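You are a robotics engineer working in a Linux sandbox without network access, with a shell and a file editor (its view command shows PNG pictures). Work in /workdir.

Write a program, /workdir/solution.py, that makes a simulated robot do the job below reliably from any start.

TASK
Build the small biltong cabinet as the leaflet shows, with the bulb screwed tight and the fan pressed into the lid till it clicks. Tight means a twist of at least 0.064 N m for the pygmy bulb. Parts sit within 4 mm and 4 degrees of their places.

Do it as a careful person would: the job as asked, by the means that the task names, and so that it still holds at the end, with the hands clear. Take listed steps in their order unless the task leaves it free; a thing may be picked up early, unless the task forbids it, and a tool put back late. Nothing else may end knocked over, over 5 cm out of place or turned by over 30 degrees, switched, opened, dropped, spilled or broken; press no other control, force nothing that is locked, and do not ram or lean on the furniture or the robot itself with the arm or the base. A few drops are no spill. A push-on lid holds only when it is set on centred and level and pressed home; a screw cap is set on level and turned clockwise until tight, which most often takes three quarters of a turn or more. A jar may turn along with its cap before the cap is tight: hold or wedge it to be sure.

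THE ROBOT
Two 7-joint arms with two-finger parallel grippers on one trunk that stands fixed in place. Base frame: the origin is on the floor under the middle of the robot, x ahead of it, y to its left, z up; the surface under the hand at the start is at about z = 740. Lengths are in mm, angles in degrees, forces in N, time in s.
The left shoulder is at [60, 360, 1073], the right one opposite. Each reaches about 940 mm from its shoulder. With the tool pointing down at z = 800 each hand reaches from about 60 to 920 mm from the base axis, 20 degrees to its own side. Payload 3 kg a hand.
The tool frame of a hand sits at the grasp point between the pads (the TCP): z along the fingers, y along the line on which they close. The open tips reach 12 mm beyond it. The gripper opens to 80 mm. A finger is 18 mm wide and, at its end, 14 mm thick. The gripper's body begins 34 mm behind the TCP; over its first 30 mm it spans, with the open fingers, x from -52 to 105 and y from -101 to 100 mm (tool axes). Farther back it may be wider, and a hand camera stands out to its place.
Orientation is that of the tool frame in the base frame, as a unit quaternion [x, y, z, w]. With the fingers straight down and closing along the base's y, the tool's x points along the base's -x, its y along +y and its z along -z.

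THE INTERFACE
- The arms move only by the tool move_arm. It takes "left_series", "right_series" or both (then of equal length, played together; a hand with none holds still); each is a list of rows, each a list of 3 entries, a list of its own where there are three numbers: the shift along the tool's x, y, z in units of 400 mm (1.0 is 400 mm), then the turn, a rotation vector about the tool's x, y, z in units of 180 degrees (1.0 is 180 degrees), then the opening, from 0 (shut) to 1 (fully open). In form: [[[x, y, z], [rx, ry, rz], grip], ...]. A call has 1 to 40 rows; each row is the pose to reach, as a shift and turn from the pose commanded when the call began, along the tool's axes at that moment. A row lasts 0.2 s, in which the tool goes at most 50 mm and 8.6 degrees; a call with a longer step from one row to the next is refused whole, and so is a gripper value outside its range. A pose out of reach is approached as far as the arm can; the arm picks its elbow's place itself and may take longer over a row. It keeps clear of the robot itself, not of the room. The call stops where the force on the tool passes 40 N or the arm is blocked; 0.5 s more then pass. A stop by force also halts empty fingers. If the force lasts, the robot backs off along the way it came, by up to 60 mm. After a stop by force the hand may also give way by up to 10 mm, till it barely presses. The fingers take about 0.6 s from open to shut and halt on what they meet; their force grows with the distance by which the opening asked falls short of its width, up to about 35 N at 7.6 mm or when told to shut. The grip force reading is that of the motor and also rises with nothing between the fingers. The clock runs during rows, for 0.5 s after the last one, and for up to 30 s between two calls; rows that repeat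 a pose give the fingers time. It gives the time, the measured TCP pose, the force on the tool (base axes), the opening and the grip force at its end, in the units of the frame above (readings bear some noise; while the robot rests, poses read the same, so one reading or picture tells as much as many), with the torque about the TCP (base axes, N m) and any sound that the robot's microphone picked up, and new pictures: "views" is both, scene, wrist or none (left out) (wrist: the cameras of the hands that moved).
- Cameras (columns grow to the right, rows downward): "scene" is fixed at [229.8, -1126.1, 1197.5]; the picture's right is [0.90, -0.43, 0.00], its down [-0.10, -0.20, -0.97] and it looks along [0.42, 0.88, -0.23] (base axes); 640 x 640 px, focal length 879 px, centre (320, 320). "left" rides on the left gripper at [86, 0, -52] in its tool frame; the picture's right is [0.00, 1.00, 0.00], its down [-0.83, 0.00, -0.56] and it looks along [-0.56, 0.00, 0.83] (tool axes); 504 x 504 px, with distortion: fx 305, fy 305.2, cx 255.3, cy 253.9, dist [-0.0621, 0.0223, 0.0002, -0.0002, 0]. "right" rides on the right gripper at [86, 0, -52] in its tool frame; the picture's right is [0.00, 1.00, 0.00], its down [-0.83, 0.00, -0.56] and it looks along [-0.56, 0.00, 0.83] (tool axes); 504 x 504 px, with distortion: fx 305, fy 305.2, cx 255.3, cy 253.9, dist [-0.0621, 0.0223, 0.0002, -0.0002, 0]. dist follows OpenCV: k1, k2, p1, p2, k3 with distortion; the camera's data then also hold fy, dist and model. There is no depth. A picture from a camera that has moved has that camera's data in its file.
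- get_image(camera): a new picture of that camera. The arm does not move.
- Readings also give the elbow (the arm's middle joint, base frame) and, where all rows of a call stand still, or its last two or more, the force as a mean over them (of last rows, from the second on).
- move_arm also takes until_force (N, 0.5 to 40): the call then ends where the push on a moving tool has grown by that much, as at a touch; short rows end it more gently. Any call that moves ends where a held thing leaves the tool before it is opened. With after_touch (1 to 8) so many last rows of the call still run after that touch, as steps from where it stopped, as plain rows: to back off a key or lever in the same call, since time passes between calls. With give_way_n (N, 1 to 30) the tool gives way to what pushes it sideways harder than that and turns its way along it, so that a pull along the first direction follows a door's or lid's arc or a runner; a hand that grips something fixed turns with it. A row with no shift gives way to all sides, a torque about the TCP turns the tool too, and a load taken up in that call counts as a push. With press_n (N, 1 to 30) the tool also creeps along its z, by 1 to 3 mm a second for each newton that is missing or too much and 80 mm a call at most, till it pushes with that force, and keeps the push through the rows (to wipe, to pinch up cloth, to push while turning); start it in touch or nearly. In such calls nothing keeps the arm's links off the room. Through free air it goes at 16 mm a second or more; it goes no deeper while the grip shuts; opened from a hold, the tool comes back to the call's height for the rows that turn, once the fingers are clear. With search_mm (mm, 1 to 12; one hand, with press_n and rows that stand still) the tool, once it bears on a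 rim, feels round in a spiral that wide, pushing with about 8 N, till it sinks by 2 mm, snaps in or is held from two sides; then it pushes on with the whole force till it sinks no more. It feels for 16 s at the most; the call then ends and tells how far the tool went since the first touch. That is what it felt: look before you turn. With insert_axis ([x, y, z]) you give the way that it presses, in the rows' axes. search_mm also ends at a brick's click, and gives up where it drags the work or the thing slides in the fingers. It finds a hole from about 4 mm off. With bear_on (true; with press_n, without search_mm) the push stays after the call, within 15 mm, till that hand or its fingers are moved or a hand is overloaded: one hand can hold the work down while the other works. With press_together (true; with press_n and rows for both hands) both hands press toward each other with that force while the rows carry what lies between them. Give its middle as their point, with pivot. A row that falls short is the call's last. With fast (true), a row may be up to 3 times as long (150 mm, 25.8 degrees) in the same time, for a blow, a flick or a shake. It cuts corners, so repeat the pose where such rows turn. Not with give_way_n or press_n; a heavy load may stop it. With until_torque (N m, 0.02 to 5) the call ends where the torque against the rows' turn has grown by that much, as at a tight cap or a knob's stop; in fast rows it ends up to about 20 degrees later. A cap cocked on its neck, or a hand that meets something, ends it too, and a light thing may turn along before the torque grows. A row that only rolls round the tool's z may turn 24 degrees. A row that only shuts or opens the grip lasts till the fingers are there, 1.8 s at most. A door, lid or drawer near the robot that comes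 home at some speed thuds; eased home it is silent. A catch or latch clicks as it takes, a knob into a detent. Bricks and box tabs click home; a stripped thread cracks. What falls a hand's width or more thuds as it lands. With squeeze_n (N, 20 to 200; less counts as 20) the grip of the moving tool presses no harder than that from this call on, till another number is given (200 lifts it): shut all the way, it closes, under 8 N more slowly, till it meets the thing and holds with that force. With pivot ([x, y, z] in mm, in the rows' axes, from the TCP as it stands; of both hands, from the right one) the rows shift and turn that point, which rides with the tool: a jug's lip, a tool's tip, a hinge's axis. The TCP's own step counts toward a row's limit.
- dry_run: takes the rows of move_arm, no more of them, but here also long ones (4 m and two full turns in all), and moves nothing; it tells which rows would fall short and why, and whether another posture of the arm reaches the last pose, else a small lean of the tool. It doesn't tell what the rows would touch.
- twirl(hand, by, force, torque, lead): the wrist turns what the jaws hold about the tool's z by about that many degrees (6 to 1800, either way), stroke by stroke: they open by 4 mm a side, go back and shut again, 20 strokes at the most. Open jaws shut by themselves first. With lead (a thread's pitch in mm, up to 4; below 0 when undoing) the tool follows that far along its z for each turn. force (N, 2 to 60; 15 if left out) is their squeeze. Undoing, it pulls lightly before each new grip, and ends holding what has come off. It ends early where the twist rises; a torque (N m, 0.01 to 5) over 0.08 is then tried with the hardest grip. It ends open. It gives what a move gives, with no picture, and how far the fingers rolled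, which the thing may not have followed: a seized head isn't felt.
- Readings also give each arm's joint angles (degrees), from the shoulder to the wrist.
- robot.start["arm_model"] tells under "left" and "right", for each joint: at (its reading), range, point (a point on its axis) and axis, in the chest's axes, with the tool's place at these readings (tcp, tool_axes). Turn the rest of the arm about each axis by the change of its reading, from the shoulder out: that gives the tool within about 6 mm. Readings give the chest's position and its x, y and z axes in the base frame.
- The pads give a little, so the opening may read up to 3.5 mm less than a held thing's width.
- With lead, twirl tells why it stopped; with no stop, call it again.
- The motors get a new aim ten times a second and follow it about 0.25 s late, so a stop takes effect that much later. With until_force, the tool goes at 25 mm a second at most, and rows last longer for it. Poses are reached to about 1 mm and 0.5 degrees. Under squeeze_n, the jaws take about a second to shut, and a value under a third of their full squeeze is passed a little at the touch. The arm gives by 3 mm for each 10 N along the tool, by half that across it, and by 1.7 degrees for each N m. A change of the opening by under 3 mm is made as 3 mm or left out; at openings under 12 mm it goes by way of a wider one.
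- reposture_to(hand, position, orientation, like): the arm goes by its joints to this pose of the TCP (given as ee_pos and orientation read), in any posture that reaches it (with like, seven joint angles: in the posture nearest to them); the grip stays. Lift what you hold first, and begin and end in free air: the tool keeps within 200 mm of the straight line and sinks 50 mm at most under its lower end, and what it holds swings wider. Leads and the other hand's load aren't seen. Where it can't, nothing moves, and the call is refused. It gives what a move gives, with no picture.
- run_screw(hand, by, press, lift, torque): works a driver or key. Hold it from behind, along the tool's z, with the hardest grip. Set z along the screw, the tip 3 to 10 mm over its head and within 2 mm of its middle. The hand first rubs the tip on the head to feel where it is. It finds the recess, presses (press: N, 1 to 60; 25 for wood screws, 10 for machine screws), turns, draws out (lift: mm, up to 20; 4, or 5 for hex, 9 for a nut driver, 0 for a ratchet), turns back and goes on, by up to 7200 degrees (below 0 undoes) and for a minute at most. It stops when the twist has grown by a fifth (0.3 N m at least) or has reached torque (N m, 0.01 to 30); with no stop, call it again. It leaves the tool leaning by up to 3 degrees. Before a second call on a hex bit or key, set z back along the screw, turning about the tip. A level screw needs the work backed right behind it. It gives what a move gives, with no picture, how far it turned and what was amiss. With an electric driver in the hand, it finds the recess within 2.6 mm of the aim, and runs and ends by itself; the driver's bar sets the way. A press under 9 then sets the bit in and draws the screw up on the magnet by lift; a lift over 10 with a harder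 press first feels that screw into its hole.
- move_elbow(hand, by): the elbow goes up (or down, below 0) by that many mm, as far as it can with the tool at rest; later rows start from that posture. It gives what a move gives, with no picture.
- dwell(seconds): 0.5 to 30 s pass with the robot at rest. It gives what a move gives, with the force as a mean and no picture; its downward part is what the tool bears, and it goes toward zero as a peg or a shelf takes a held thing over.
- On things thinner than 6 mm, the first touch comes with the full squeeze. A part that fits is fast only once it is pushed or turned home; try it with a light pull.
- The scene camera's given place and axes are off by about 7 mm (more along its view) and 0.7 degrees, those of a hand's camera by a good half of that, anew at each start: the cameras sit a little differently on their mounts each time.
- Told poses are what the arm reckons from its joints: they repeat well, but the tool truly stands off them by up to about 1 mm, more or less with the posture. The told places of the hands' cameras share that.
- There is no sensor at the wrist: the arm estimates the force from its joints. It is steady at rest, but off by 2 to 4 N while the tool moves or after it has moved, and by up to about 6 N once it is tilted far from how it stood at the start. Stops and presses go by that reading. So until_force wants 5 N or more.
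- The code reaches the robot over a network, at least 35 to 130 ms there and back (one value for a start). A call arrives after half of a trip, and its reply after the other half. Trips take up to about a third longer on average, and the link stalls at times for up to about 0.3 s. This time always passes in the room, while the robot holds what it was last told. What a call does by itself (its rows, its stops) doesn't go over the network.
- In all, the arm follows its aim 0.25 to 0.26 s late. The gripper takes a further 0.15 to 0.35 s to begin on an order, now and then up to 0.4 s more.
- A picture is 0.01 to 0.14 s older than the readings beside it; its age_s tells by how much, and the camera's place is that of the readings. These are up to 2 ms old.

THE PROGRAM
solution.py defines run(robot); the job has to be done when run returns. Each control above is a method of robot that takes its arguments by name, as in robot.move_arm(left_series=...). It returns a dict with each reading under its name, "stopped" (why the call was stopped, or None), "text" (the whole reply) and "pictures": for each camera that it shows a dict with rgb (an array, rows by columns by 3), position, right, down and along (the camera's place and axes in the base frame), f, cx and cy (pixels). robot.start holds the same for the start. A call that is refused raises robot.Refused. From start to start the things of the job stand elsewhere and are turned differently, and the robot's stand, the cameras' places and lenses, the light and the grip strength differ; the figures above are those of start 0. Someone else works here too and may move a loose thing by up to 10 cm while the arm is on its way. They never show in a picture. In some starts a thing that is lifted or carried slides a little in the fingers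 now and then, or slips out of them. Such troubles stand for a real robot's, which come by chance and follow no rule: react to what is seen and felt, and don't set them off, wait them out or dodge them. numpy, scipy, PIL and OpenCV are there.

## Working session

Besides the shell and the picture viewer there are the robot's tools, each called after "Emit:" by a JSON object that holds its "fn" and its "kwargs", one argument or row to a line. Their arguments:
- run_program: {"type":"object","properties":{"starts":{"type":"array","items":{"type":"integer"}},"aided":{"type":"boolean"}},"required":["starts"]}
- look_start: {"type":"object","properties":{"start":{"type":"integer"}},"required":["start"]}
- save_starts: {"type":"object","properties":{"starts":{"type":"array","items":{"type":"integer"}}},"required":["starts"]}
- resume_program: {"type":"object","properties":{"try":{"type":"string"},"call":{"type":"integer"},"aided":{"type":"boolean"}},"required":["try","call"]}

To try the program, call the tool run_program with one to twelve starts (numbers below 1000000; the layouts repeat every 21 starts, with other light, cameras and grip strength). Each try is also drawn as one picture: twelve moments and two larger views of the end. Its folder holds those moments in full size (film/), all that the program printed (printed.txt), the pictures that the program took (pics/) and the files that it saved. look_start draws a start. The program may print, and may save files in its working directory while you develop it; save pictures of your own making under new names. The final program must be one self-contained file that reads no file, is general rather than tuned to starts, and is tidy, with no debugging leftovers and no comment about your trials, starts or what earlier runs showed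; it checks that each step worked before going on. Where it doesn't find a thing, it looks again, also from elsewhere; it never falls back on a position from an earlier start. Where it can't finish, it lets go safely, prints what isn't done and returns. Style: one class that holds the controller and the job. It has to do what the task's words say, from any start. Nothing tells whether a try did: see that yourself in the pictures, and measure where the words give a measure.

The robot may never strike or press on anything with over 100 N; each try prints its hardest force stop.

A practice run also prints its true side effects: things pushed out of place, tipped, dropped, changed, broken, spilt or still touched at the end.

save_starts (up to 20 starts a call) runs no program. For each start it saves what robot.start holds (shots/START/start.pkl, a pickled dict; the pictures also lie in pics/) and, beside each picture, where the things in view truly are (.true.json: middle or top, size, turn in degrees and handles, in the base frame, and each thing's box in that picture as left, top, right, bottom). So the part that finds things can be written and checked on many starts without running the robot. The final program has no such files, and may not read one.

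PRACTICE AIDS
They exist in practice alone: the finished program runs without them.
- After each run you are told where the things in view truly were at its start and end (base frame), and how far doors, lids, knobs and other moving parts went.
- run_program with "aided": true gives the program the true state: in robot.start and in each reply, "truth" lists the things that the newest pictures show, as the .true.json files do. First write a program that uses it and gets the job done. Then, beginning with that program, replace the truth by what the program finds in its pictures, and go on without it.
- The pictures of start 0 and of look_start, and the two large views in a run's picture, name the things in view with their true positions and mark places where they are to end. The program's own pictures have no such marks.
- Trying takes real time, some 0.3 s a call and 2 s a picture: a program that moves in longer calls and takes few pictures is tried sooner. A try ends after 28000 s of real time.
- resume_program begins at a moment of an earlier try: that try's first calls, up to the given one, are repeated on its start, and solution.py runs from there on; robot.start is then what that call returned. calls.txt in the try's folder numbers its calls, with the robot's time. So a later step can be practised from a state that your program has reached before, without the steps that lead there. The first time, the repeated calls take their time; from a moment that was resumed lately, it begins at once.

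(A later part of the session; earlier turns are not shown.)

```bash
cd /workdir; sed -n 1,400p src/5_job.py
```

```text
    # ------------------------------------------------------------------ finding the parts

    def missing(self, part):
        """How many of a kind are neither built in nor known to lie somewhere."""
        needed = sum(name == part.name for name, _, _ in STEPS) or 1
        return needed - sum(other is part for other, _ in self.loose + self.built)

    def scan(self, views, parts):
        """Note the missing parts that the pictures show where nothing else is known to be, the surest first."""
        hits = []
        for view, part in product(views, filter(self.missing, parts)):
            for pose, quality in self.search(view, part, TABLE + part.rest, self.missing(part)):
                if quality > part.sure - 0.15:
                    second = max((self.quality([other], part, pose) for other in views if other is not view), default=0)
                    hits.append((quality + 0.8 * second - part.sure, view, part, pose))
        for _, view, part, pose in sorted(hits, key=lambda hit: -hit[0]):
            if self.missing(part) and self.is_vacant(part, pose):
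                pose, quality = self.fit_resting(view, part, pose, 12, 2)
                if quality * self.prominence(view, part, pose) > part.sure and self.is_vacant(part, pose):
                    self.loose.append((part, pose))

    def is_vacant(self, part, pose, touching=False):
        """Whether a part at a pose keeps clear of all known things, or at least does no more than touch them."""
        shrink, margin, share = (0.4, -1, 0.3) if touching else (0, 6, 0.1)
        bulk = self.apply(pose, part.bulk + shrink * (part.box[:3, 3] - part.bulk))
        inside = [self.outside(at @ other.box, bulk) < max(margin, 7 - min(other.size[:2]))
                  for other, at in self.things()]
        return np.mean(inside + [bulk[:, 2] < TABLE - 10], axis=1).max() < share

    def sweep(self, stations):
        views = []
        for hand, position, heading, pitch in stations:
            self.travel(hand, self.frame(position) @ self.attitude(heading, pitch))
            views.append(self.look(hand))
        return views

    def survey(self):
        """Sweep over the table, from other sides each time, till no part is missing."""
        parts = [self.parts[name] for name in HANDLING]
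        for stations in SWEEPS:
            if any(self.missing(part) for part in parts):
                self.scan(self.sweep(stations), parts)
        self.racks = [(part.rack, pose) for part, pose in self.loose if part.rack]

    def views_round(self, target, distance):
        hand = "left" if target[1] > 60 else "right"
        self.opening[hand] = 80
        return [self.view_from(hand, target, distance, turn) for turn in (-70, 0, 70)]

    def lookouts(self, part):
        """Pictures in which to search for a stray part, and the height at which: about where it was last, on top of the
        cabinet, and all over the table."""
        last = self.lost.get(part.name)
        places = [] if last is None else [((*self.centre(part, last)[:2], TABLE + 30), TABLE)]
        if not self.missing_in_cabinet("post"):
            top = self.apply(self.cabinet, (0, 0, self.parts["frame"].top))
            overhead = self.cabinet @ self.box((-80, -105, 150), (80, 105, 500))
            above = last is not None and self.outside(overhead, last[:3, 3]) < 0
            places.insert(0 if above else 1, (top, top[2]))
        for target, floor in places:
            yield self.views_round(target, 340 if floor == TABLE else 260), floor
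        for stations in SWEEPS:
            yield self.sweep(stations), TABLE

    def recover(self, part):
        """Find a part that has gone astray, however it lies. A doubtful find counts only once there is no clear one."""
        clear = min(part.sure + 0.06, 0.58)
        finds = [(0.43, None)]
        for guess in self.sightings(part):
            finds.append(self.confirm(part, guess))
            if finds[-1][0] > clear:
                break
        pose = max(finds, key=lambda find: find[0])[1]
        if pose is None:
            raise LookupError(f"no {part.name} is to be seen")
        self.loose.append((part, self.settled(part, pose)))
        self.lost.pop(part.name, None)

    def sightings(self, part):
        """Poses at which a stray part may be, the likeliest few from each lookout."""
        last, tried = self.lost.get(part.name), []
        for views, floor in self.lookouts(part):
            for view in views:
                view.mask = self.unexplained(view)
            standing = [pose for view in views for pose, _ in self.search(view, part, floor + part.rest)[:1]]
            hits = [self.fit_free(views, part, pose) for pose in standing + [last] * (last is not None)]
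            hits = sorted(hits + self.search_fallen(views, part, floor), key=lambda hit: -hit[1])
            finds = (pose for pose, quality in hits if quality > 0.25 and self.is_new_find(part, pose, tried))
            for guess in islice(finds, 3):
                tried.append(guess)
                yield guess

    def is_new_find(self, part, pose, tried):
        middle = self.centre(part, pose)
        return (middle[0] < WORKSPACE[0][1] + 20 and self.is_vacant(part, pose, touching=True)
                and all(norm(middle - self.centre(part, other)) > 8 for other in tried))

    def confirm(self, part, guess):
        """Look closely at what may be the part, this or another way round: how well it is borne out, and its pose."""
        middle = self.centre(part, guess)
        views, starts = self.views_round(middle, 160 + part.radii.max()), [guess]
        for yaw in range(0, 360, 30) if not part.symmetry else ():
            pivot = self.frame(middle, (0, 0, yaw))
            lying = pivot @ self.frame(turn=(90, 0, 0)) @ self.frame(-part.box[:3, 3])
            starts.append(self.fit(views, part, lying, (25, 25, 20, 8, 0, 16), pivot, 6)[0])
        fits = [self.fit_stray(views, part, start) for start in starts]
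        guess = max(fits, key=lambda fit: fit[1])[0]
        lookalikes = {"clear panel": [(0, 90, 0)] * 2, "post": [(0, 0, 45)]}.get(part.name, [])
        turns = [(0, 0, 0), (0, 180, 0), (0, 180, 0)] + lookalikes
        fits += [self.fit_stray(views, part, guess @ self.turned(part, turn)) for turn in turns]
        pose, _ = max(fits, key=lambda fit: fit[1] + self.right_way_round(views, part, fit[0]))
        return max(quality for _, quality in fits), pose

    def fit_stray(self, views, part, guess):
        """A free fit that counts only if the part rests on the table or on a known thing, and is sunk into neither."""
        pose, quality = self.fit_free(views, part, guess)
        gap = self.apply(pose, part.bulk)[:, 2].min() - TABLE
        rests = min(gap, self.outside(pose @ part.box, self.obstacles(self.things() + self.racks)).min()) < 9
        return pose, quality * (rests and gap > -9 and self.is_vacant(part, pose, touching=True))

    def right_way_round(self, views, part, pose):
        """What speaks for a pose, beside its outline: upright is likelier, and the shield's mouth looks dark."""
        merit, ends = 0.02 * pose[2, 2], ((0, -1), (72, 1)) if part.name == "shield" else ()
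        for view, (height, outward) in product(views, ends):
            pixels = self.project(view, self.apply(pose, self.circle(10, height)[:, 0]))
            facing = outward * self.unit(self.apply(inv(pose), view.camera[:3, 3]) - (0, 0, height))[2]
            if facing > 0.25 and self.in_picture(view, pixels).all():
                columns, rows = pixels.astype(int).T
                merit += outward * np.clip(np.median(view.rgb[rows, columns]) / np.median(view.rgb) - 0.5, -0.2, 0.2)
        return merit

    def settled(self, part, pose):
        """A measured pose, made true in its rack, or level and set on the table, where it is nearly so."""
        for home in (home for rack, home in self.racks if rack is part.rack):
            home = home @ self.frame(self.apply(inv(home), self.centre(part, pose)) * (part.size[0] > 50, 0, 0))
            if self.outside(home @ part.box, self.apply(pose, part.bulk)).max() < 12:
                return home
        poses = [pose @ end for end in part.ends]
        if part.name == "rod" or not part.symmetry:
            poses = [pose @ self.frame(turn=np.eye(3)[0 if part.symmetry else 2] * turn) for turn in range(360)]
        pose = max(poses, key=lambda pose: pose[2, 2] + pose[2, 1] * (not part.symmetry))
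        axis = np.abs(pose[2, :3]).argmax()
        tilt = np.degrees(np.cross(np.eye(3)[axis] * np.sign(pose[2, axis]), pose[2, :3]))
        if norm(tilt) < 4:
            pose = pose @ self.turned(part, tilt)
        gap = self.apply(pose, part.bulk)[:, 2].min() - TABLE
        return self.raised(pose, -gap * (gap < 3.5))

    def landmark(self):
        """What shows best of the cabinet as far as it is built, and its place in it."""
        places = {part.name: place for part, place in self.built}
        if "lid" in places:
            return self.parts["lid"], places["lid"]
        return self.parts["base" if self.missing_in_cabinet("post") else "frame"], np.eye(4)

    def missing_in_cabinet(self, name):
        return sum(step[0] == name for step in STEPS) - sum(part.name == name for part, _ in self.built)

    def see_cabinet(self, view):
        """Measure anew where the cabinet stands. Tells whether the picture shows it about where it was."""
        part, place = self.landmark()
        pose, quality = self.fit_resting(view, part, self.cabinet @ place, 7, 3)
        if quality > 0.8 * part.sure:
            self.cabinet = pose @ inv(place)
        return quality > 0.8 * part.sure

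    def find_cabinet(self, hand):
        """Look at the cabinet from above, from several sides if need be, and search for it if it was moved."""
        part, place = self.landmark()
        for turn in (0, 50, -50):
            view = self.view_from(hand, self.apply(self.cabinet @ place, (0, 0, part.top)), 250, turn)
            if self.see_cabinet(view):
                return
            built, self.built = self.built, []
            hits = self.search(view, part, (self.cabinet @ place)[2, 3])
            self.built = built
            for pose, quality in hits[:1]:
                if quality > part.sure:
                    self.cabinet = self.nearest_turn(part, pose, self.cabinet @ place) @ inv(place)
                    return
        raise RuntimeError("the cabinet is not to be seen")

    def nearest_turn(self, part, pose, wanted):
        """Of the poses that look the same, the one that is turned most like the wanted one."""
        turn = self.yaw_of(inv(pose) @ wanted)
        return pose @ self.frame(turn=(0, 0, turn - self.wrapped(turn, part.symmetry or 1e-3)))

    def calibrate(self, hand):
        """Find how a camera truly sits on its mount, from views of the base and of the hand's own pads."""
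        base, views = self.parts["base"], []
        self.opening[hand] = 80
        self.find_cabinet(hand)
        for distance, heading, pitch, roll in CALIBRATION_VIEWS:
            attitude = self.attitude(self.bearing(hand, self.cabinet) + heading, pitch, roll)
            pose = self.aimed(hand, self.apply(self.cabinet, (0, 0, base.top)), distance, attitude)
            if self.room(hand, pose, self.obstacles(self.things())) > 30:
                self.go(hand, pose)
                views.append(self.look(hand))
        spread = np.array([10, 10, 2, 0, 0, 3, 8, 8, 8, 1.5, 1.5, 1.5])
        shape = self.moved(self.cabinet, base.shape)
        sights = [(view, shape, self.screens(view, base, self.cabinet), True) for view in views]
        x = self.refine(sights, self.cabinet, spread, (8, 5, 3, 2), np.zeros(12))
        sights += [(view, self.moved(view.tool, self.pad_borders(hand)), [], False) for view in views[:4]]
        x = self.refine(sights, self.cabinet, spread, (6, 4, 3, 2, 1.5), x)
        pose, rough = self.cabinet @ self.frame(x[:3], x[3:6]), self.mount_error[hand]
        self.mount_error[hand] = rough @ self.frame(x[6:9], x[9:])
        if min(self.quality([view], base, pose) for view in views) < PLAUSIBLE:
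            self.mount_error[hand] = rough
            raise RuntimeError("the pictures of the base disagree")
        self.cabinet = pose

    # ------------------------------------------------------------------ picking up and letting go

    def grips(self, part, stray):
        """How a part may be gripped: the spot, the hand as it comes and once the part has yielded, the jaws, a cost."""
        (offset, height, _), (axis, most), (width, opening, _) = part.grip, part.lean, part.jaws
        for lean in np.linspace(-most, most, 2 * (most // 3) + 1):
            pitch, roll = lean * axis, lean * (1 - axis)
            coming = self.attitude(0, pitch, roll)
            yield (-offset, 0, height), coming, self.attitude(0, pitch), opening, 2 * abs(roll), False
        twists = np.unique(np.outer((-1, 0, 1), part.yielding), axis=0)
        spots = part.spare_spots if stray else []
        for spot, pitch, twist, skew in product(spots, range(-150, 151, 10), twists, (0, -SKEW, SKEW)):
            coming = self.frame(turn=twist) @ self.attitude(0, pitch) @ self.frame(turn=(0, 0, skew))
            cost = 0.6 * abs(pitch + 10) + 0.2 * norm(np.subtract(spot, part.spare_spots[0])) + norm(twist) + abs(skew)
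            opening = min(80, width + 9 + 0.25 * norm(twist) + 0.55 * abs(skew))
            yield spot, coming, self.attitude(0, pitch), opening, 20 + cost, True

    def grasps(self, part, pose):
        """The ways to take a part that are within an arm's range, each with its cost."""
        rounds = [self.frame(turn=(0, 0, heading)) for heading in range(0, 360, part.grip[2])]
        floor = pose[2, 3] + part.top + 4 if part.name in BOSSES else TABLE + 0.5
        for spot, coming, shut, opening, cost, spare in self.grips(part, not self.is_laid_out(part, pose)):
            fingers = self.apply(self.finger_box(opening), CORNERS)
            for end, pivot in product(part.ends, rounds @ self.frame(spot)):
                tool = pose @ end @ pivot @ coming
                if tool[2, 2] > (-0.4 if spare else 0.1):
                    continue
                depth = floor - self.apply(tool, fingers)[:, 2].min()
                back = max(4 * spare, depth / -tool[2, 2] if tool[2, 2] < -0.4 else 0)
                if back > 9.5:
                    continue
                back = self.frame((0, 0, -back))
                for hand in SHOULDER:
                    foreign = 8 * part.hands.index(hand) if hand in part.hands else 15 if spare else 150
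                    strain = self.strain(hand, tool @ back, part.heading)
                    if strain < np.inf:
                        yield SimpleNamespace(part=part, hand=hand, tool=end @ pivot @ coming @ back, opening=opening,
                                              held=inv(pivot @ shut @ back), pivot=inv(shut @ back), spare=spare,
                                              origin=None, cost=cost + foreign + strain)

    def choose_grasp(self, part, pose):
        """The easiest way to take a part that keeps clear of the other things; None if there is none.

        A spare grip counts for less if it serves only to lay the part down elsewhere."""
        others, racks, own = (self.obstacles(things) for things in (self.things(), self.racks, [(part, pose)]))
        best, rests = SimpleNamespace(cost=1e3), {}
        for way in sorted(self.grasps(part, pose), key=lambda way: way.cost):
            tool, fingers = pose @ way.tool, self.finger_box(way.opening)
            if way.cost > best.cost:
                break
            gap = self.outside(tool @ fingers, others).min() + 1
            for points, allowance in ((own, 4), (others, -3)):
                gap = min(gap, self.room(way.hand, tool, points) + allowance) if gap > 0 else gap
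            if gap <= 0:
                continue
            way.cost += 2 * max(0, 15 - gap) + 60 * (gap < 4) + 8 * max(0, -self.room(way.hand, tool, racks, fingers))
            if way.spare and way.cost < best.cost:
                hold = way.hand, *way.held[:3, 2:].round(1).flat
                rest = rests[hold] = rests[hold] if hold in rests else self.resting_place(way, pose)
                way.cost += np.inf if rest is None else 100 * (rest[2, 2] < 0.5)
            if way.cost < best.cost and (self.is_laid_out(part, pose) or self.gets_to(way.hand, tool)):
                best = way
        return best if best.cost < 1e3 else None

    def gets_to(self, hand, tool):
        """Whether the arm can come down from aloft to a leaning tool pose."""
        state = self.split(hand, tool)
        if norm(state[3:5]) < 25:
            return True
        aloft = self.in_reach(hand, self.frame((*state[:2], TRAVEL_HEIGHT)) @ self.attitude(state[5]))
        return self.can_follow(hand, self.path(hand, aloft, 100)[::-4][::-1] + [tool @ self.frame((0, 0, -45)), tool])

    def standoff(self, part):
        """How far from its grasp the hand stands to see a part whole."""
        return max(part.top - part.grip[1], 0) + 55 + 0.5 * norm(part.size[:2])

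    def next_loose(self, part):
        """The pose of the loose part of a kind to take next: a stray one first, and else the nearest."""
        if part.name in self.lost or not any(other is part for other, _ in self.loose):
            self.recover(part)
        ranks = {k: (self.is_laid_out(part, pose), norm(pose[:3, 3] - SHOULDER[part.hands[0]]))
                 for k, (other, pose) in enumerate(self.loose) if other is part}
        return self.loose.pop(min(ranks, key=ranks.get))[1]

    def is_laid_out(self, part, pose):
        return self.is_upright(pose) and abs(pose[2, 3] - TABLE - part.rest) < 4

    def see_loose(self, view, part, pose):
        """Measure a loose part closely. From afar, a post's turn can hardly be told; nor edge on, a panel's end."""
        turns = (0, 12, -12, 24, -24, 36, -36) if part.name == "post" else [0]
        shift = (2.5 if "panel" in part.name else 15, 15)
        fits = [self.fit_resting(view, part, pose @ self.frame(turn=(0, 0, turn)), shift, 7) for turn in turns]
        return max(fits, key=lambda fit: fit[1])

    def fetch(self, part):
        """Get a part into a hand the way it is fitted, standing it up or drawing it out first if it has fallen."""
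        for _ in range(16):
            confirmed = part.name in self.lost
            pose = self.lost[part.name] = self.next_loose(part)
            way, middle = self.choose_grasp(part, pose), self.centre(part, pose)
            if not way and not confirmed:
                continue
            wedged = norm(middle - self.missed) < 5 and not self.is_laid_out(part, pose)
            self.missed = np.zeros(3)
            if (wedged or not way) and self.slide_out(part, pose):
                continue
            if not way:
                raise LookupError(f"the {part.name} can't be reached")
            self.missed = middle
            if self.pick(way, pose):
                self.missed = np.zeros(3)
                if not way.spare:
                    return
                self.free_hands()
        raise LookupError(f"the {part.name} can't be taken")

    def pick(self, way, pose):
        """Pick up a part, looking before the hand goes down and again before it shuts. Tells whether it is held."""
        hand, part, stands = way.hand, way.part, self.is_upright(pose)
        (width, _, squeeze), self.opening[hand] = part.jaws, way.opening
        back = way.tool @ self.frame((0, 0, -self.standoff(part) if stands else -45))
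        self.travel(hand, pose @ back)
        if stands:
            view, expected = self.look(hand), pose
            pose, quality = self.see_loose(view, part, expected)
            if quality < 0.7 * part.sure:
                return self.look_again(view, part)
            self.racks = [(rack, pose if home is expected else home) for rack, home in self.racks]
            if norm(self.turn_of(inv(expected) @ pose)) > 8:
                self.loose.append((part, pose))
                del self.lost[part.name]
                return False
            self.go(hand, self.in_reach(hand, pose @ back))
        if self.close_in(way, pose):
            self.set_jaws(hand, 0, squeeze_n=squeeze)
            if abs(self.width[hand] - width) < 3:
                self.load, way.origin = way, pose if stands and not way.spare else None
                way.true_grip = way.gripped = way.held
                if not self.move(hand, self.raised(self.tool[hand], 40), CARRYING_PACE):
                    del self.lost[part.name]
                    return True
                self.load = None
            self.set_jaws(hand, way.opening)
        self.go(hand, self.in_reach(hand, pose @ back), 20)
        return False

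    def look_again(self, view, part):
        """A part that is not where it was may stand elsewhere in the same picture."""
        known = len(self.loose)
        self.scan([view] * (part.rest == 0), [part])
        if len(self.loose) > known:
            del self.lost[part.name]
        return False

    def way_out(self, part, pose):
        """The level shift that brings a part furthest into the open and within reach; lengthwise if it could roll."""
        bulk, boxes = self.apply(pose, part.bulk), [at @ thing.box for thing, at in self.things() + self.racks]
        axis = pose[:2, 0 if part.name == "rod" else 2]
        rolls = (part.name == "rod" or not part.symmetry) and norm(axis) > 0.5
        merits = [(-np.inf, np.zeros(3))]
        for angle in np.arctan2(*axis[::-1]) + np.radians((-8, 0, 8, 172, 180, 188) if rolls else range(0, 360, 30)):
            shifts = np.outer(range(0, 91, 10), (np.cos(angle), np.sin(angle), 0))
            gaps = [min(moved[:, 0].min() - TABLE_EDGE, *(self.outside(box, moved).min() for box in boxes))
                    for moved in bulk + shifts[:, None]]
            for shift, gap in takewhile(lambda step: step[1] > min(gaps[0], 0) - 3, zip(shifts[1:], gaps[1:])):
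                above = self.frame(bulk.mean(0) + shift) @ FINGERS_DOWN
                beyond = min(self.overreach(hand, above) for hand in SHOULDER)
                merits.append((min(gap, 35) - max(0, beyond + 15) - 0.05 * norm(shift), shift))
        return max(merits, key=lambda merit: merit[0])[1]

    def drag_plan(self, part, pose):
        """The moves by which to draw a part out, and the spots where the fingertips may press on it, the best first.

        A shield that stands slides if it is drawn by the far side of its roof, and else tips over towards the hand.
        A panel goes to the clearing, and once it lies flat there, on to the table's edge."""
        middle = self.centre(part, pose)
        if "panel" not in part.name or abs(pose[2, 1]) < 0.5:
            way = self.way_out(part, pose)
            if part.name == "shield" and self.is_upright(pose):
                return [self.frame(0.75 * way)], middle + np.outer((-12, -6, 0, 8, 15, 22), self.unit(way))
            return [self.frame(way)], middle + np.outer((0, -0.6, 0.6), pose[:3, :3] @ max(part.box[:3, :3], key=norm))
        way = np.r_[CLEARING - middle[:2], 0]
        if middle[2] > TABLE + 5 or norm(way) > 95:
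            spots = self.apply(pose, list(product((0, -30, 30), [0], (84, 50, 118, 20, 148))))
            return [self.frame(way * min(1, 160 / norm(way)))], spots
        turn = self.wrapped(OVERHANG[1] - np.degrees(np.arctan2(pose[1, 2], pose[0, 2])), 360 / len(part.ends))
        stops = (CLEARING, 0), (CLEARING, turn), (OVERHANG[0], turn)
        return [self.frame((*place, middle[2]), (0, 0, turn)) @ self.frame(-middle) for place, turn in stops], [middle]
```

```bash
cd /workdir; sed -n 401,880p src/5_job.py
```

```text
    def presses(self, part, spot):
        """Tool poses and openings that put fingertips on a spot. One finger of the open hand reaches furthest."""
        over, opening = self.frame(spot), 44 * ("panel" in part.name)
        for heading in range(0, 360, 10):
            for pitch in (0, -20, 20, 40):
                yield over @ self.attitude(heading, pitch) @ self.frame((0, 0, -12)), opening
            for roll in (-38, -30, 30, 38) if part.name == "shield" and spot[2] > TABLE + 65 else ():
                yield over @ self.attitude(heading, 0, roll) @ self.frame((0, np.copysign(40, roll), -12)), 80

    def slide_out(self, part, pose):
        """Draw a part that can't be gripped along under the fingertips. Tells whether the hand has room for that."""
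        moves, spots = self.drag_plan(part, pose)
        bulk, options = self.apply(pose, part.bulk), []
        for spot, hand in product(spots, SHOULDER):
            top = bulk[norm((bulk - spot)[:, :2], axis=1) < 10, 2].max(initial=spot[2])
            for tool, opening in self.presses(part, (*spot[:2], top)):
                tools = [tool] + [move @ tool for move in moves]
                aslant = abs(tool[:3, 1] @ pose[:3, 1]) * ("panel" in part.name)
                aside = norm(spot - spots[0]) * (10 if self.is_upright(pose) else 0.3)
                cost = sum(self.strain(hand, tool, 0) for tool in tools) + aside + 150 * aslant
                if cost < np.inf:
                    options.append((cost, hand, tools, opening))
        points = self.obstacles(self.things())
        for _, hand, tools, opening in sorted(options, key=lambda option: option[0]):
            if min(self.room(hand, tool, points) for tool in tools) > 8:
                self.opening[hand] = opening
                self.drag(hand, part, pose, tools)
                return True
        return False

    def drag(self, hand, part, pose, tools):
        """Press on a part at the first tool pose, or hook into it, and draw it along level through the others."""
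        self.travel(hand, self.raised(tools[0], 25))
        touched = self.move(hand, self.raised(tools[0], -25), 2, until_force=6)
        push = dict(press_n=10 if "panel" in part.name else 6) if touched else dict(until_force=8)
        start, flat = self.tool[hand], self.centre(part, pose)[2] < TABLE + 5
        for tool in tools[1:]:
            if self.move(hand, self.raised(tool, self.tool[hand][2, 3] - tool[2, 3]), 10 if flat else 2.5, **push):
                break
        if touched:
            self.lost[part.name] = self.tool[hand] @ inv(start) @ pose
        self.go(hand, self.raised(self.tool[hand], 40), 15)

    def close_in(self, way, pose):
        """Bring the open fingers round a part. Tells whether they got there and it still stands between them."""
        hand, part, grasp = way.hand, way.part, pose @ way.tool
        self.move(hand, grasp @ self.frame((0, 0, -max(part.top - part.grip[1], 0) - 22)), 5, until_force=8)
        self.move(hand, grasp, 4, until_force=8)
        if norm(self.tool[hand][:3, 3] - grasp[:3, 3]) > 4:
            return False
        if part.rest > 0:  # its rack holds it
            return True
        view = self.look(hand)
        too_near = self.outline(view, self.shape_at(part, pose), view.gripper)[2] < 0.25
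        return too_near or self.fit_resting(view, part, pose, 4, 2)[1] > PLAUSIBLE

    def see_load(self, view):
        """Measure how the load lies in the fingers. The further it seems to have moved, the clearer that must be."""
        load, part, fits = self.load, self.load.part, []
        for guess, leeway, doubt in self.panel_guesses(view) if "panel" in part.name else self.slide_guesses(view):
            spread = np.array(part.play) * (1, 1, leeway, 1, leeway, 1)
            pose, quality = self.fit([view], part, guess, spread, view.tool @ load.pivot)
            fits.append((quality - doubt, pose))
        quality, pose = max(fits, key=lambda fit: fit[0])
        if quality > PLAUSIBLE:
            load.held = inv(view.tool) @ pose
        return quality > PLAUSIBLE

    def slide_guesses(self, view):
        """Where the load may have slid to, how loosely that is known, and how much it is doubted."""
        part = self.load.part
        if part.name == "post":  # only the upper ends of its sides tell
            halfway = self.raised(view.tool @ self.load.true_grip, -15)
            brim = (view, *self.outline(view, self.moved(halfway, part.shape[part.shape[:, 2, 2] < -0.9]), []))
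            slides = [self.frame((0, 0, shift)) for shift in np.arange(-19, 19, 0.5)]
            support = self.support([brim] if len(brim[1]) else [], part, 2, np.array(slides))
            if support.max() > 0.5:
                return [(slides[support.argmax()] @ halfway, 1.5, 0)]
        return [(self.raised(self.load_pose(), -slide), leeway, doubt)
                for slide, leeway, doubt in ((0, 1, 0), (5, 2.5, 0.05), (12, 2.5, 0.06), (19, 3.5, 0.07))
                if slide < part.bulk[:, 2].max() - part.grip[1] + 15]

    def panel_guesses(self, view):
        """Where a held panel may have slid or swung to. Seen edge on, only the taper of its long edges tells."""
        part, pose, pivot = self.load.part, self.load_pose(), view.tool @ self.load.pivot
        sights = [(view, self.moved(pose, part.shape[np.abs(part.shape[:, 2, 1]) > 0.9]), view.gripper, True)]
        slid, swung = np.r_[0, 0.5, 25, 0.2, 0, 0.3, np.zeros(6)], np.r_[0, 0.5, 4, 0.2, 15, 0.3, np.zeros(6)]
        guesses = [(pose, 1, 0)]
        for spread, k, least, starts in ((slid, 2, 2, (0, -12, -24)), (swung, 4, SWUNG, (0, -8, 8))):
            for start in starts:
                x = self.refine(sights, pivot, spread, (5, 4, 3, 2, 2, 1.5, 1.5), start * np.eye(12)[k])
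                if abs(x[k]) > least:
                    guess = pivot @ self.frame((0, 0, x[2]), (0, x[4], 0)) @ inv(pivot) @ pose
                    guesses.append((guess, 1, 0.03 * (abs(x[2]) > SLID) + 0.03 * (abs(x[4]) > SWUNG)))
        return guesses

    def has_shifted(self):
        """Whether the load was seen to slide or turn in the fingers since it was gripped."""
        shift = inv(self.load.pivot) @ self.load.held @ inv(self.load.gripped) @ self.load.pivot
        return abs(shift[2, 3]) > SLID or norm(self.turn_of(shift)) > SWUNG

    def load_pose(self):
        return self.tool[self.load.hand] @ self.load.held

    def height_over(self, seat):
        return self.load_pose()[2, 3] - seat[2, 3]

    def sink(self, seat, height, force, step=1.5):
        """Lower the load to a height over its seat. Tells whether it touched something on the way."""
        hand, drop = self.load.hand, self.height_over(seat) - height
        return drop > 0 and self.move(hand, self.raised(self.tool[hand], -drop), step, until_force=force)

    def let_go(self):
        """Open, draw the fingers off, and rise to where the camera sees the part. Till then it counts as astray."""
        hand, part, sideways = self.load.hand, self.load.part, self.load.spare
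        self.lost[part.name], self.load = self.load_pose(), None
        self.set_jaws(hand, part.jaws[1])
        if sideways:
            self.go(hand, self.tool[hand] @ self.frame((0, 0, -part.size[1] - 15)), 12)
        self.go(hand, self.raised(self.tool[hand], 35), 12)
        self.go(hand, self.in_reach(hand, self.raised(self.tool[hand], self.standoff(part) - 35)))
        del self.lost[part.name]

    def lower_to(self, place):
        """Carry the load to a place and lower it till it rests. Tells whether it got all the way down."""
        load = self.load
        self.travel(load.hand, self.raised(place, 40) @ inv(load.held))
        self.see_load(self.look(load.hand))
        self.go(load.hand, self.raised(place, 40) @ inv(load.held), 15)
        for force in (7, 12):
            self.sink(place, 12, force, 4) or self.sink(place, -10, force)
            if self.height_over(place) < 12:
                return True
        return False

    def put_down(self, spot):
        """Stand the load at a spot of the table. Tells its pose."""
        place = self.easiest_turn(self.frame((*spot, TABLE)))
        if not self.lower_to(place):
            raise RuntimeError(f"something is in the way of the {self.load.part.name}")
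        self.let_go()
        return place

    def free_hands(self):
        if not self.load:
            return
        part, place = self.load.part, self.resting_place(self.load, self.load_pose())
        if place is None:
            raise RuntimeError(f"there is no room for the {part.name}")
        stands = self.lower_to(place) and place[2, 2] > 0.99
        self.let_go()
        if stands:
            self.loose.append((part, place))
        else:
            self.lost[part.name] = place

    def resting_place(self, load, pose):
        """Where a load may go: back where it stood, in its rack or socket, or on free table, as upright as may be."""
        part = load.part
        homes = [home for rack, home in self.racks
                 if rack is part.rack and part.name != "post" and self.is_vacant(part, home)]
        if part.name == "bulb":
            homes = [self.raised(self.cabinet, STEPS[0][1][2] + part.stop)]
        homes = homes if load.origin is None else [load.origin]
        place = self.easiest(load, [turned for home in homes for turned in self.turns(part, home)])
        for tilt in part.tilts:
            place = self.easiest(load, *self.free_places(load, pose, tilt)) if place is None else place
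        return place

    def free_places(self, load, pose, tilt):
        """Poses of a load on free table, tilted so that the hand leans less, and what speaks against each."""
        part, tool = load.part, inv(load.held)
        rests = [self.frame(turn=tool[:3, 1] * turn) for turn in (tilt, -tilt)]
        rest = min(rests, key=lambda rest: (rest @ tool)[2, 2])
        bulk = self.apply(rest, part.bulk)
        rest = self.frame((*-bulk.mean(0)[:2], TABLE - bulk[:, 2].min())) @ rest
        points = self.obstacles(self.things() + self.racks)
        places, costs = [], []
        for spot in np.mgrid[575:900:30, -240:660:30, :1].reshape(3, -1).T:
            gap = norm((points - spot)[:, :2], axis=1).min() - np.ptp(bulk[:, :2], axis=0).max() / 2
            far = self.overreach(part.hands[0], self.frame(spot + (0, 0, TABLE + part.grip[1])) @ FINGERS_DOWN) > -15
            tight = max(0, 50 - gap) + 0.4 * max(0, 110 - gap) * (tilt == 90)
            for yaw in range(0, 360, 20) if gap > 12 else ():
                places.append(self.frame(spot, (0, 0, yaw)) @ rest)
                costs.append(0.03 * norm((spot - pose[:3, 3])[:2]) + tight + 60 * far)
        return places, costs

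    def easiest(self, load, places, costs=0):
        """Of the places for a load, the one that suits the arm best; None if it has no room or reach at any."""
        points = self.obstacles(self.things() + self.racks)
        tools = [place @ inv(load.held) for place in places]
        costs = np.add([self.strain(load.hand, tool, load.part.heading) for tool in tools], costs)
        roomy = (k for k in np.argsort(costs) if costs[k] < np.inf and self.room(load.hand, tools[k], points) > 4)
        return next((places[k] for k in islice(roomy, 80) if self.gets_to(load.hand, self.raised(tools[k], -20))), None)

    def turns(self, part, place):
        """The ways round in which a part fits a place."""
        return [place @ self.frame(turn=(0, 0, turn)) for turn in range(0, 360, part.symmetry or 10)]

    def easiest_turn(self, place):
        easiest = self.easiest(self.load, self.turns(self.load.part, place))
        if easiest is None:
            raise RuntimeError(f"the {self.load.part.name} can't be brought to its place as it is held")
        return easiest

    # ------------------------------------------------------------------ fitting a part

    def between_supports(self, view, part, seat):
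        """A seat, corrected by where the two posts or panels that take the part's ends truly stand."""
        kind, support = ("end panel", "end panel") if part.name == "rod" else ("post", "post top")
        poses = [pose for other, pose in self.things() if other.name == kind]
        poses = sorted(poses, key=lambda pose: norm(pose[:2, 3] - seat[:2, 3]))[:2]
        shifts = []
        for pose in poses:
            found, quality = self.fit([view], self.parts[support], pose, (2, 2, 0, 0, 0, 0))
            shifts.append((found - pose)[:3, 3] * (quality > 0.8 * self.parts[support].sure))
        span = poses[1][:3, 3] - poses[0][:3, 3]
        turn = np.degrees(np.cross(span, shifts[1] - shifts[0])[2] / (span @ span))
        return self.frame(np.mean(shifts, axis=0)) @ seat @ self.frame(turn=(0, 0, turn))

    def inspect(self, place):
        """Carry the load to where the camera sees both it and the cabinet; measure both, and tell the seat."""
        load = self.load
        outward, up = load.part.overlook
        if "panel" in load.part.name:  # it rises where it is, well away from the table's edge
            climb = max(0, up - self.height_over(self.cabinet @ place))
            self.go(load.hand, self.raised(self.tool[load.hand], climb))
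        for _ in range(3):
            aside = self.frame(outward * self.unit(place[:3, 3] * (1, 1, 0)) + (0, 0, up))
            self.travel(load.hand, self.cabinet @ aside @ place @ inv(load.held))
            view = self.look(load.hand)
            if not self.see_load(view) and load.part.name == "bulb":
                raise RuntimeError("the bulb is askew in the fingers")
            if load.part.name == "lid":
                return self.cabinet @ place
            if self.see_cabinet(view):
                if load.part.name in ("end panel", "clear panel", "rod"):
                    return self.between_supports(view, load.part, self.cabinet @ place)
                return self.cabinet @ place
            self.find_cabinet(load.hand)
        raise RuntimeError("the cabinet is hidden")

    def line_up(self, seat):
        """Bring the load true over its seat. Each correction ends going down, as the insertion will."""
        hand, part = self.load.hand, self.load.part
        over = self.raised(seat, part.rim + HOVER)
        self.go(hand, self.raised(over, max(0, self.height_over(over))) @ inv(self.load.held))
        self.go(hand, self.raised(over, 3) @ inv(self.load.held), 20)
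        ends = np.array([(-1, 0, 0), (1, 0, 0)]) * part.size[0] * (part.symmetry > 0)
        for attempt in range(6):
            pose = self.load_pose()
            turn = self.turn_of(over @ inv(pose))
            if attempt and np.abs(self.apply(over, ends) - self.apply(pose, ends))[:, :2].max() < part.tolerance:
                return
            turn *= np.abs(turn) > (0.35, 0.35, 0.1 if part.symmetry else 5)
            goal = self.frame(over[:3, 3], turn) @ self.frame(-pose[:3, 3]) @ self.tool[hand]
            self.play(hand, [self.raised(goal, height) for height in (6, 10, 7, 4, 2, 0)])

    def engages(self, seat):
        """Lower the load past the rim of its seat. Tells whether it went in."""
        load, part, is_panel = self.load, self.load.part, "panel" in self.load.part.name
        depth = 9 if is_panel else max(6, 0.55 * (part.rim - part.stop))
        touched = self.sink(seat, part.rim - depth, 7)
        over = self.height_over(seat) - part.rim
        caught = over > 3.5 - depth
        if touched and caught:  # the touch tells better than the eye how low it hangs in the fingers
            load.held = inv(self.tool[load.hand]) @ self.raised(self.load_pose(), -over)
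        if is_panel and not caught:  # caught by one corner, it gives way without a push
            before = load.held
            self.see_load(self.look(load.hand))
            caught = norm(self.turn_of(inv(before) @ load.held)) > SWUNG
            load.held = load.held if caught else before
        return not caught

    def slides_home(self, seat):
        """Lower an engaged load, with more force where it sticks. Tells whether it came to rest in its seat.

        A panel that sticks has run beside a groove, and more force would only wedge it between the posts."""
        part = self.load.part
        for force in (8,) if "panel" in part.name else (8, 12, 18):
            touched = self.sink(seat, part.stop + 12, force, 4) or self.sink(seat, part.stop - 15, force)
            if self.height_over(seat) < part.stop + 3.5:
                return touched
        return self.height_over(seat) < min(part.rim / 2, 12)

    def approach(self, seat):
        """Carry the load towards its seat by the way on which a fall would do the least harm."""
        load, route = self.load, []
        if "panel" in load.part.name and load.origin is not None:
            lengthwise = seat if load.part.name == "clear panel" else self.load_pose()  # so it can't roll off the edge
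            route = zip(LANE, (self.load_pose(), lengthwise))
        elif load.part.name == "post" and self.missing_in_cabinet("post") == len(SOCKETS):
            route = [(BYPASS, seat)]
        elif load.part.name == "rod":  # crosswise, it bridges the cabinet
            crosswise = self.easiest_turn(self.raised(seat, 50) @ self.frame(turn=(0, 0, 90)))
            route = [(RAMP, crosswise), (self.cabinet[:2, 3], crosswise)]
        for spot, pose in route:
            goal = self.frame((*spot, TABLE), self.turn_of(pose)) @ inv(load.held)
            self.cross(load.hand, goal, self.tool[load.hand][2, 3])

    def square_up(self, seat):
        """Stand a panel on the table between loosened fingers and grip it anew: then it is level, at a known height."""
        load, hand, part = self.load, self.load.hand, self.load.part
        place = self.frame((*STAND, TABLE), (0, 0, self.yaw_of(seat)))
        self.lower_to(place)
        self.load = None
        self.set_jaws(hand, 12)
        self.move(hand, place @ inv(load.true_grip), 5)
        self.set_jaws(hand, 0)
        self.load, load.held = load, inv(self.tool[hand]) @ place
        self.go(hand, self.raised(self.tool[hand], 55))
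        view = self.look(hand)
        pose, quality = self.fit([view], part, self.load_pose(), (12, 0.5, 1.5, 0.2, 0, 0.3))
        load.held = load.gripped = inv(view.tool) @ pose if quality > PLAUSIBLE else load.held

    def set_in(self, place):
        """Set the load into its place, aiming anew and a little aside after each miss. Tells the seat."""
        hand, part, is_panel = self.load.hand, self.load.part, "panel" in self.load.part.name
        place = inv(self.cabinet) @ self.easiest_turn(self.cabinet @ place)
        self.approach(self.cabinet @ place)
        if is_panel:
            self.see_load(self.look(hand))
        for attempt, aside in enumerate(ASIDES):
            in_doubt = attempt % 3 == 0 if attempt else self.load.origin is None
            if is_panel and (in_doubt or self.has_shifted()):
                self.square_up(self.cabinet @ place)
            seat = self.inspect(place)
            if is_panel and self.has_shifted():
                continue
            self.line_up(seat @ self.frame(1.5 * part.tolerance * np.array((*aside, 0))))
            if self.engages(seat) and self.slides_home(seat):
                return seat
            self.go(hand, self.raised(self.tool[hand], part.rim + 15 - self.height_over(seat)), 10)
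        raise RuntimeError(f"the {part.name} doesn't go in")

    def screw_tight(self):
        """Turn the bulb in till a twist well over the one asked for no longer moves it."""
        load = self.load
        self.play(load.hand, [self.tool[load.hand]] * 3, press_n=6)
        self.load, tight = None, 0
        for _ in range(6):
            reply = self.call("twirl", hand=load.hand, by=90 if tight else 720, force=15, torque=0.15, lead=2.8)
            tight = tight + 1 if "rose to the torque" in reply["text"] else 0
            if tight == 2 or "on nothing" in reply["text"]:
                break
        self.load = load
        return tight == 2

    def press_till_click(self, seat):
        for force in (14, 22, 30):
            if not self.clicked():
                self.sink(seat, -14, force)

    def clicked(self):
        return "snap" in self.sounds or "click" in self.sounds

    def press_from_above(self, hand, part, pose, force):
        """Push a part that stands in its place down with the shut fingertips."""
        self.set_jaws(hand, 0)
        heading = self.split(hand, self.tool[hand])[5]
        above = self.frame(self.apply(pose, (0, 0, part.top + 22))) @ self.attitude(heading)
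        self.fly(hand, self.raised(above, 20))
        self.move(hand, self.raised(above, -32), 1.5, until_force=force)
        self.go(hand, self.in_reach(hand, self.raised(above, self.standoff(part) - 30)), 20)
        self.set_jaws(hand, part.jaws[1])

    def examine(self, hand, part, seat):
        """Look at a part that was let go, from more sides if it seems amiss: its pose, and how far off that is."""
        fits, place = [], inv(self.cabinet) @ seat
        for turn in (0, 60, -60):
            view = self.view_from(hand, self.apply(seat, (0, 0, part.top)), 250, turn) if turn else self.look(hand)
            if turn and part.name != "lid" and self.see_cabinet(view):
                seat = self.cabinet @ place
            pose, quality = self.fit([view], part, seat, (3, 3, 10, 1, 1, 3))
            offset = norm(self.apply(pose, part.bulk) - self.apply(seat, part.bulk), axis=1).mean()
            if quality > max(PLAUSIBLE, 0.6 * part.sure):
                if offset < 4:
                    return pose, offset
                fits.append((quality, pose, offset))
        if not fits:
            self.lost[part.name] = seat
            raise RuntimeError(f"the {part.name} is not where it was put")
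        return max(fits, key=lambda fit: fit[0])[1:]

    def install(self, part, place):
        """One of the leaflet's steps, checked by eye."""
        if part.name == "lid":
            self.find_cabinet(part.hands[0])
        self.fetch(part)
        hand, self.sounds = self.load.hand, ""
        seat = self.set_in(place)
        fast = True
        if part.name == "bulb":
            fast = self.screw_tight()
        if part.name == "fan":
            self.press_till_click(seat)
        self.let_go()
        if part.name == "fan":
            if not self.clicked():
                self.press_from_above(hand, part, seat, 30)
            fast = self.clicked()
        pose, offset = self.examine(hand, part, seat)
        if offset > 4 and part.top > 100:
            self.press_from_above(hand, part, pose, 15)
            pose, offset = self.examine(hand, part, seat)
        if offset > 4 or not fast:
            self.loose.append((part, pose))
            raise RuntimeError(f"the {part.name} doesn't sit right")
        self.built.append((part, place))

    # ------------------------------------------------------------------ the job

    def clear_site(self, margin):
        """Put the fan aside if it lies within so much of the cabinet's site."""
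        fan, site = self.parts["fan"], self.frame((*SITE, TABLE)) @ self.parts["base"].box
        if all(self.outside(site, pose[:3, 3]) < margin for part, pose in self.loose if part is fan):
            self.fetch(fan)
            self.loose.append((fan, self.put_down(SIDING)))

    def place_base(self):
        """Bring the base to the site, or back to it if someone has moved it."""
        base = self.parts["base"]
        if self.built:
            if norm(self.cabinet[:2, 3] - SITE) < 12 and abs(self.wrapped(self.yaw_of(self.cabinet), 180)) < 8:
                return
            self.loose.append((self.built.pop()[0], self.cabinet))
        self.fetch(base)
        self.cabinet = self.nearest_turn(base, self.put_down(SITE), np.eye(4))
        self.built.append((base, np.eye(4)))

    def attempt(self, action, *arguments):
        """Carry out a step; after a setback, start it afresh."""
        for remaining in reversed(range(7)):
            try:
                self.free_hands()
                return action(*arguments)
            except RuntimeError as setback:
                print(f"Setback: {setback}.")
                if not remaining:
                    raise

    def withdraw(self):
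        """Leave the hands empty and clear of the work, whatever has gone wrong."""
        for _ in range(3):
            try:
                self.free_hands()
                for hand in SHOULDER:
                    self.park(hand)
                return
            except RuntimeError as setback:
                print(f"Setback: {setback}.")
                if self.load:
                    self.move(self.load.hand, self.raised(self.tool[self.load.hand], -200), 4, until_force=7)
                    self.let_go()

    def build(self):
        try:
            self.survey()
            self.attempt(self.clear_site, 40)
            self.attempt(self.place_base)
            for hand in SHOULDER:
                self.attempt(self.calibrate, hand)
                self.attempt(self.place_base)
            for name, position, turn in STEPS:
                if name == "shield":
                    self.attempt(self.clear_site, 150)  # the hand needs that much room from here on
                self.attempt(self.install, self.parts[name], self.frame(position, (0, 0, turn)))
            print("The cabinet is built.")
        except (RuntimeError, LookupError) as setback:
            left = (["base"] + [name for name, _, _ in STEPS])[len(self.built):]
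            print(f"Stopped, as {setback}. Not done: {', '.join(left)}.")
        self.withdraw()


def run(robot):
    CabinetBuilder(robot).build()
```

```bash
cd /workdir; grep -v "confirm bulb q" runs/054_start148/log.txt | sed -n 8,70p | cut -c1-220
```

```text
   [26] t=74 jaws 0 -> 27.5 [742.2 207.  797. ]
   lower_to base ([598,160,757]|0) tool [598. 160. 797.   0.  -0. -10.]
   v8 see_load base q 0.79 0.79 0.79 d [-0.1  0.2 -1.9] [-0.5  0.3  7.7] err [-0.6  0.  -0.5] tilt 0 dyaw -0.4
   sink to -10.0 F7: 0.4 True [ 0.5 -0.8] [0.0, -0.9, -6.3]
   [36] t=90 jaws 60 -> 59.5 [597.  160.1 799.1]
== [38] t=94 real=289 calibrate left J [-14  19  35] [ 11 -33 -16]
   v9 see_cabinet base q0.88 at [597.  159.4 739.7] d [-1.  -0.6 -0.3] [-0.   0.  -0.1] err [-1.  -1.6  0.2] tilt 0 dyaw -0.1
   mount left [6.32, 2.11, -2.27] [-0.0, 0.35, 0.16] cab [597.1 160.6 739.1] -0.06
== [56] t=115 real=306 place_base () J [-22  24  45] [ 11 -33 -16]
== [56] t=115 real=306 calibrate right J [-22  24  45] [ 11 -33 -16]
   v17 see_cabinet base q0.81 at [597.6 160.8 739.7] d [0.5 0.2 0.6] [-0.   0.  -0.2] err [-0.4 -0.2  0.2] tilt 0 dyaw -0.3
   mount right [-0.01, 1.09, -3.96] [-0.19, 0.49, -0.53] cab [598.5 160.6 740.4] 0.3
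== [75] t=143 real=325 place_base () J [-54 -29  24] [44 48  0]
== [75] t=143 real=325 install bulb J [-54 -29  24] [44 48  0]
   grasp bulb right [668.7  12.8 786.   -0.    0.   60. ] cost 3 over -81 dry 0
   FUSE bulb 264
   v25 see_loose bulb q0.73 at [670.1  15.1 744. ] d [1.5 2.3 0. ] [-0.  0.  0.] err [0.1 0.1 0.5] tilt 0
   [83] t=159 jaws 0 -> 26.8 [670.3  15.  785.6]
   [89] t=169 STOP (rig) the held thing left the tool [598.5, 160.8, 923.9] 36.8 
   FELL bulb from [670.1  15.1 744. ] bottom 832.0 [([598.0, 161.0, 819.0], 0)] scene
   FELL bulb from [670.1  15.1 744. ] bottom 832.0 [([598.0, 161.0, 819.0], 0)] right
   [93] t=172 jaws 48 -> 47.8 [598.6 160.8 924.8]
Setback: the bulb slipped out of the fingers.
   v28 search_fallen bulb 25s 0.28([891,120,755]|87) 0.24([851,152,779]|55) 0.24([494,268,761]|37) 0.23([605,166,821]|42) truth set()
   v33 search_fallen bulb 19s 0.48([989,,43,778]|3) 0.48([1028,-247,,756]|52) 0.48([989,,42,777]|5) 0.47([990,,42,777]|4) truth set()
   [126] REPOSTURE [-65.3, -34.4, 32.6, 145.4, 19.6, 65.4, -45.8] -> [-47.8, -27.8, 17.9, 148.5, 9.4, 58.6, -37.0]
   v38 search_fallen bulb 25s 0.51([990,,41,776]|12) 0.48([991,,42,775]|13) 0.47([989,,39,779]|16) 0.45([988,,40,779]|11) truth set()
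   v41 confirm ([961,,40,766]|2) q 0.27 0.39 0.22 0.22 0.41 0.42 0.27 0.31 0.24 0.29 0.25 0.33 0.15 0.46 0.25 0.26 False ([985,,39,772]|121) err [ 387.  -121.7  -47.5] tilt 0
   v44 search_fallen bulb 8s 0.33([692,-29,763]|59) 0.28([510,,77,761]|100) 0.27([,869,-116,,779]|35) 0.26([881,115,771]|52) truth set()
   v47 confirm ([692,-29,763]|59) q 0.1 0.14 0.22 0.1 0.09 0.1 0.05 0.09 0.13 0.12 0.17 0.16 0.11 0.2 0.07 0.06 False ([719,-27,785]|95) err [ 121.2 -187.7  -34.2] tilt 0
   v50 confirm ([510,,77,761]|100) q 0.17 0.11 0.1 0.19 0.3 0.14 0.11 0.28 0.23 0.15 0.29 0.17 0.27 0.42 0.11 0.16 False ([487,105,775]|102) err [-111.4  -55.8  -44.3] tilt 0
   [190] REPOSTURE [-42.1, -15.9, 72.0, 122.0, 16.9, 64.0, 59.3] -> [-47.2, -27.9, 17.2, 149.0, 9.5, 58.0, -37.1]
   v53 confirm ([,869,-116,,779]|35) q 0.17 0.3 0.27 0.4 0.39 0.35 0.3 0.4 0.31 0.37 0.39 0.4 0.36 0.39 0.4 0.39 False ([,850,-144,,771]|80) err [ 251.9 -304.8  -47.9] tilt 0
   no grasp bulb [962.9  31.4 785.8]
   [202] t=412 slid ([985,,39,772]|121) -> ([985,,39,772]|121) False
Stopped, as the bulb can't be reached. Not done: bulb, shield, post, post, post, post, end panel, end panel, clear panel, clear panel, rod, rod, rod, lid, fan.
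```

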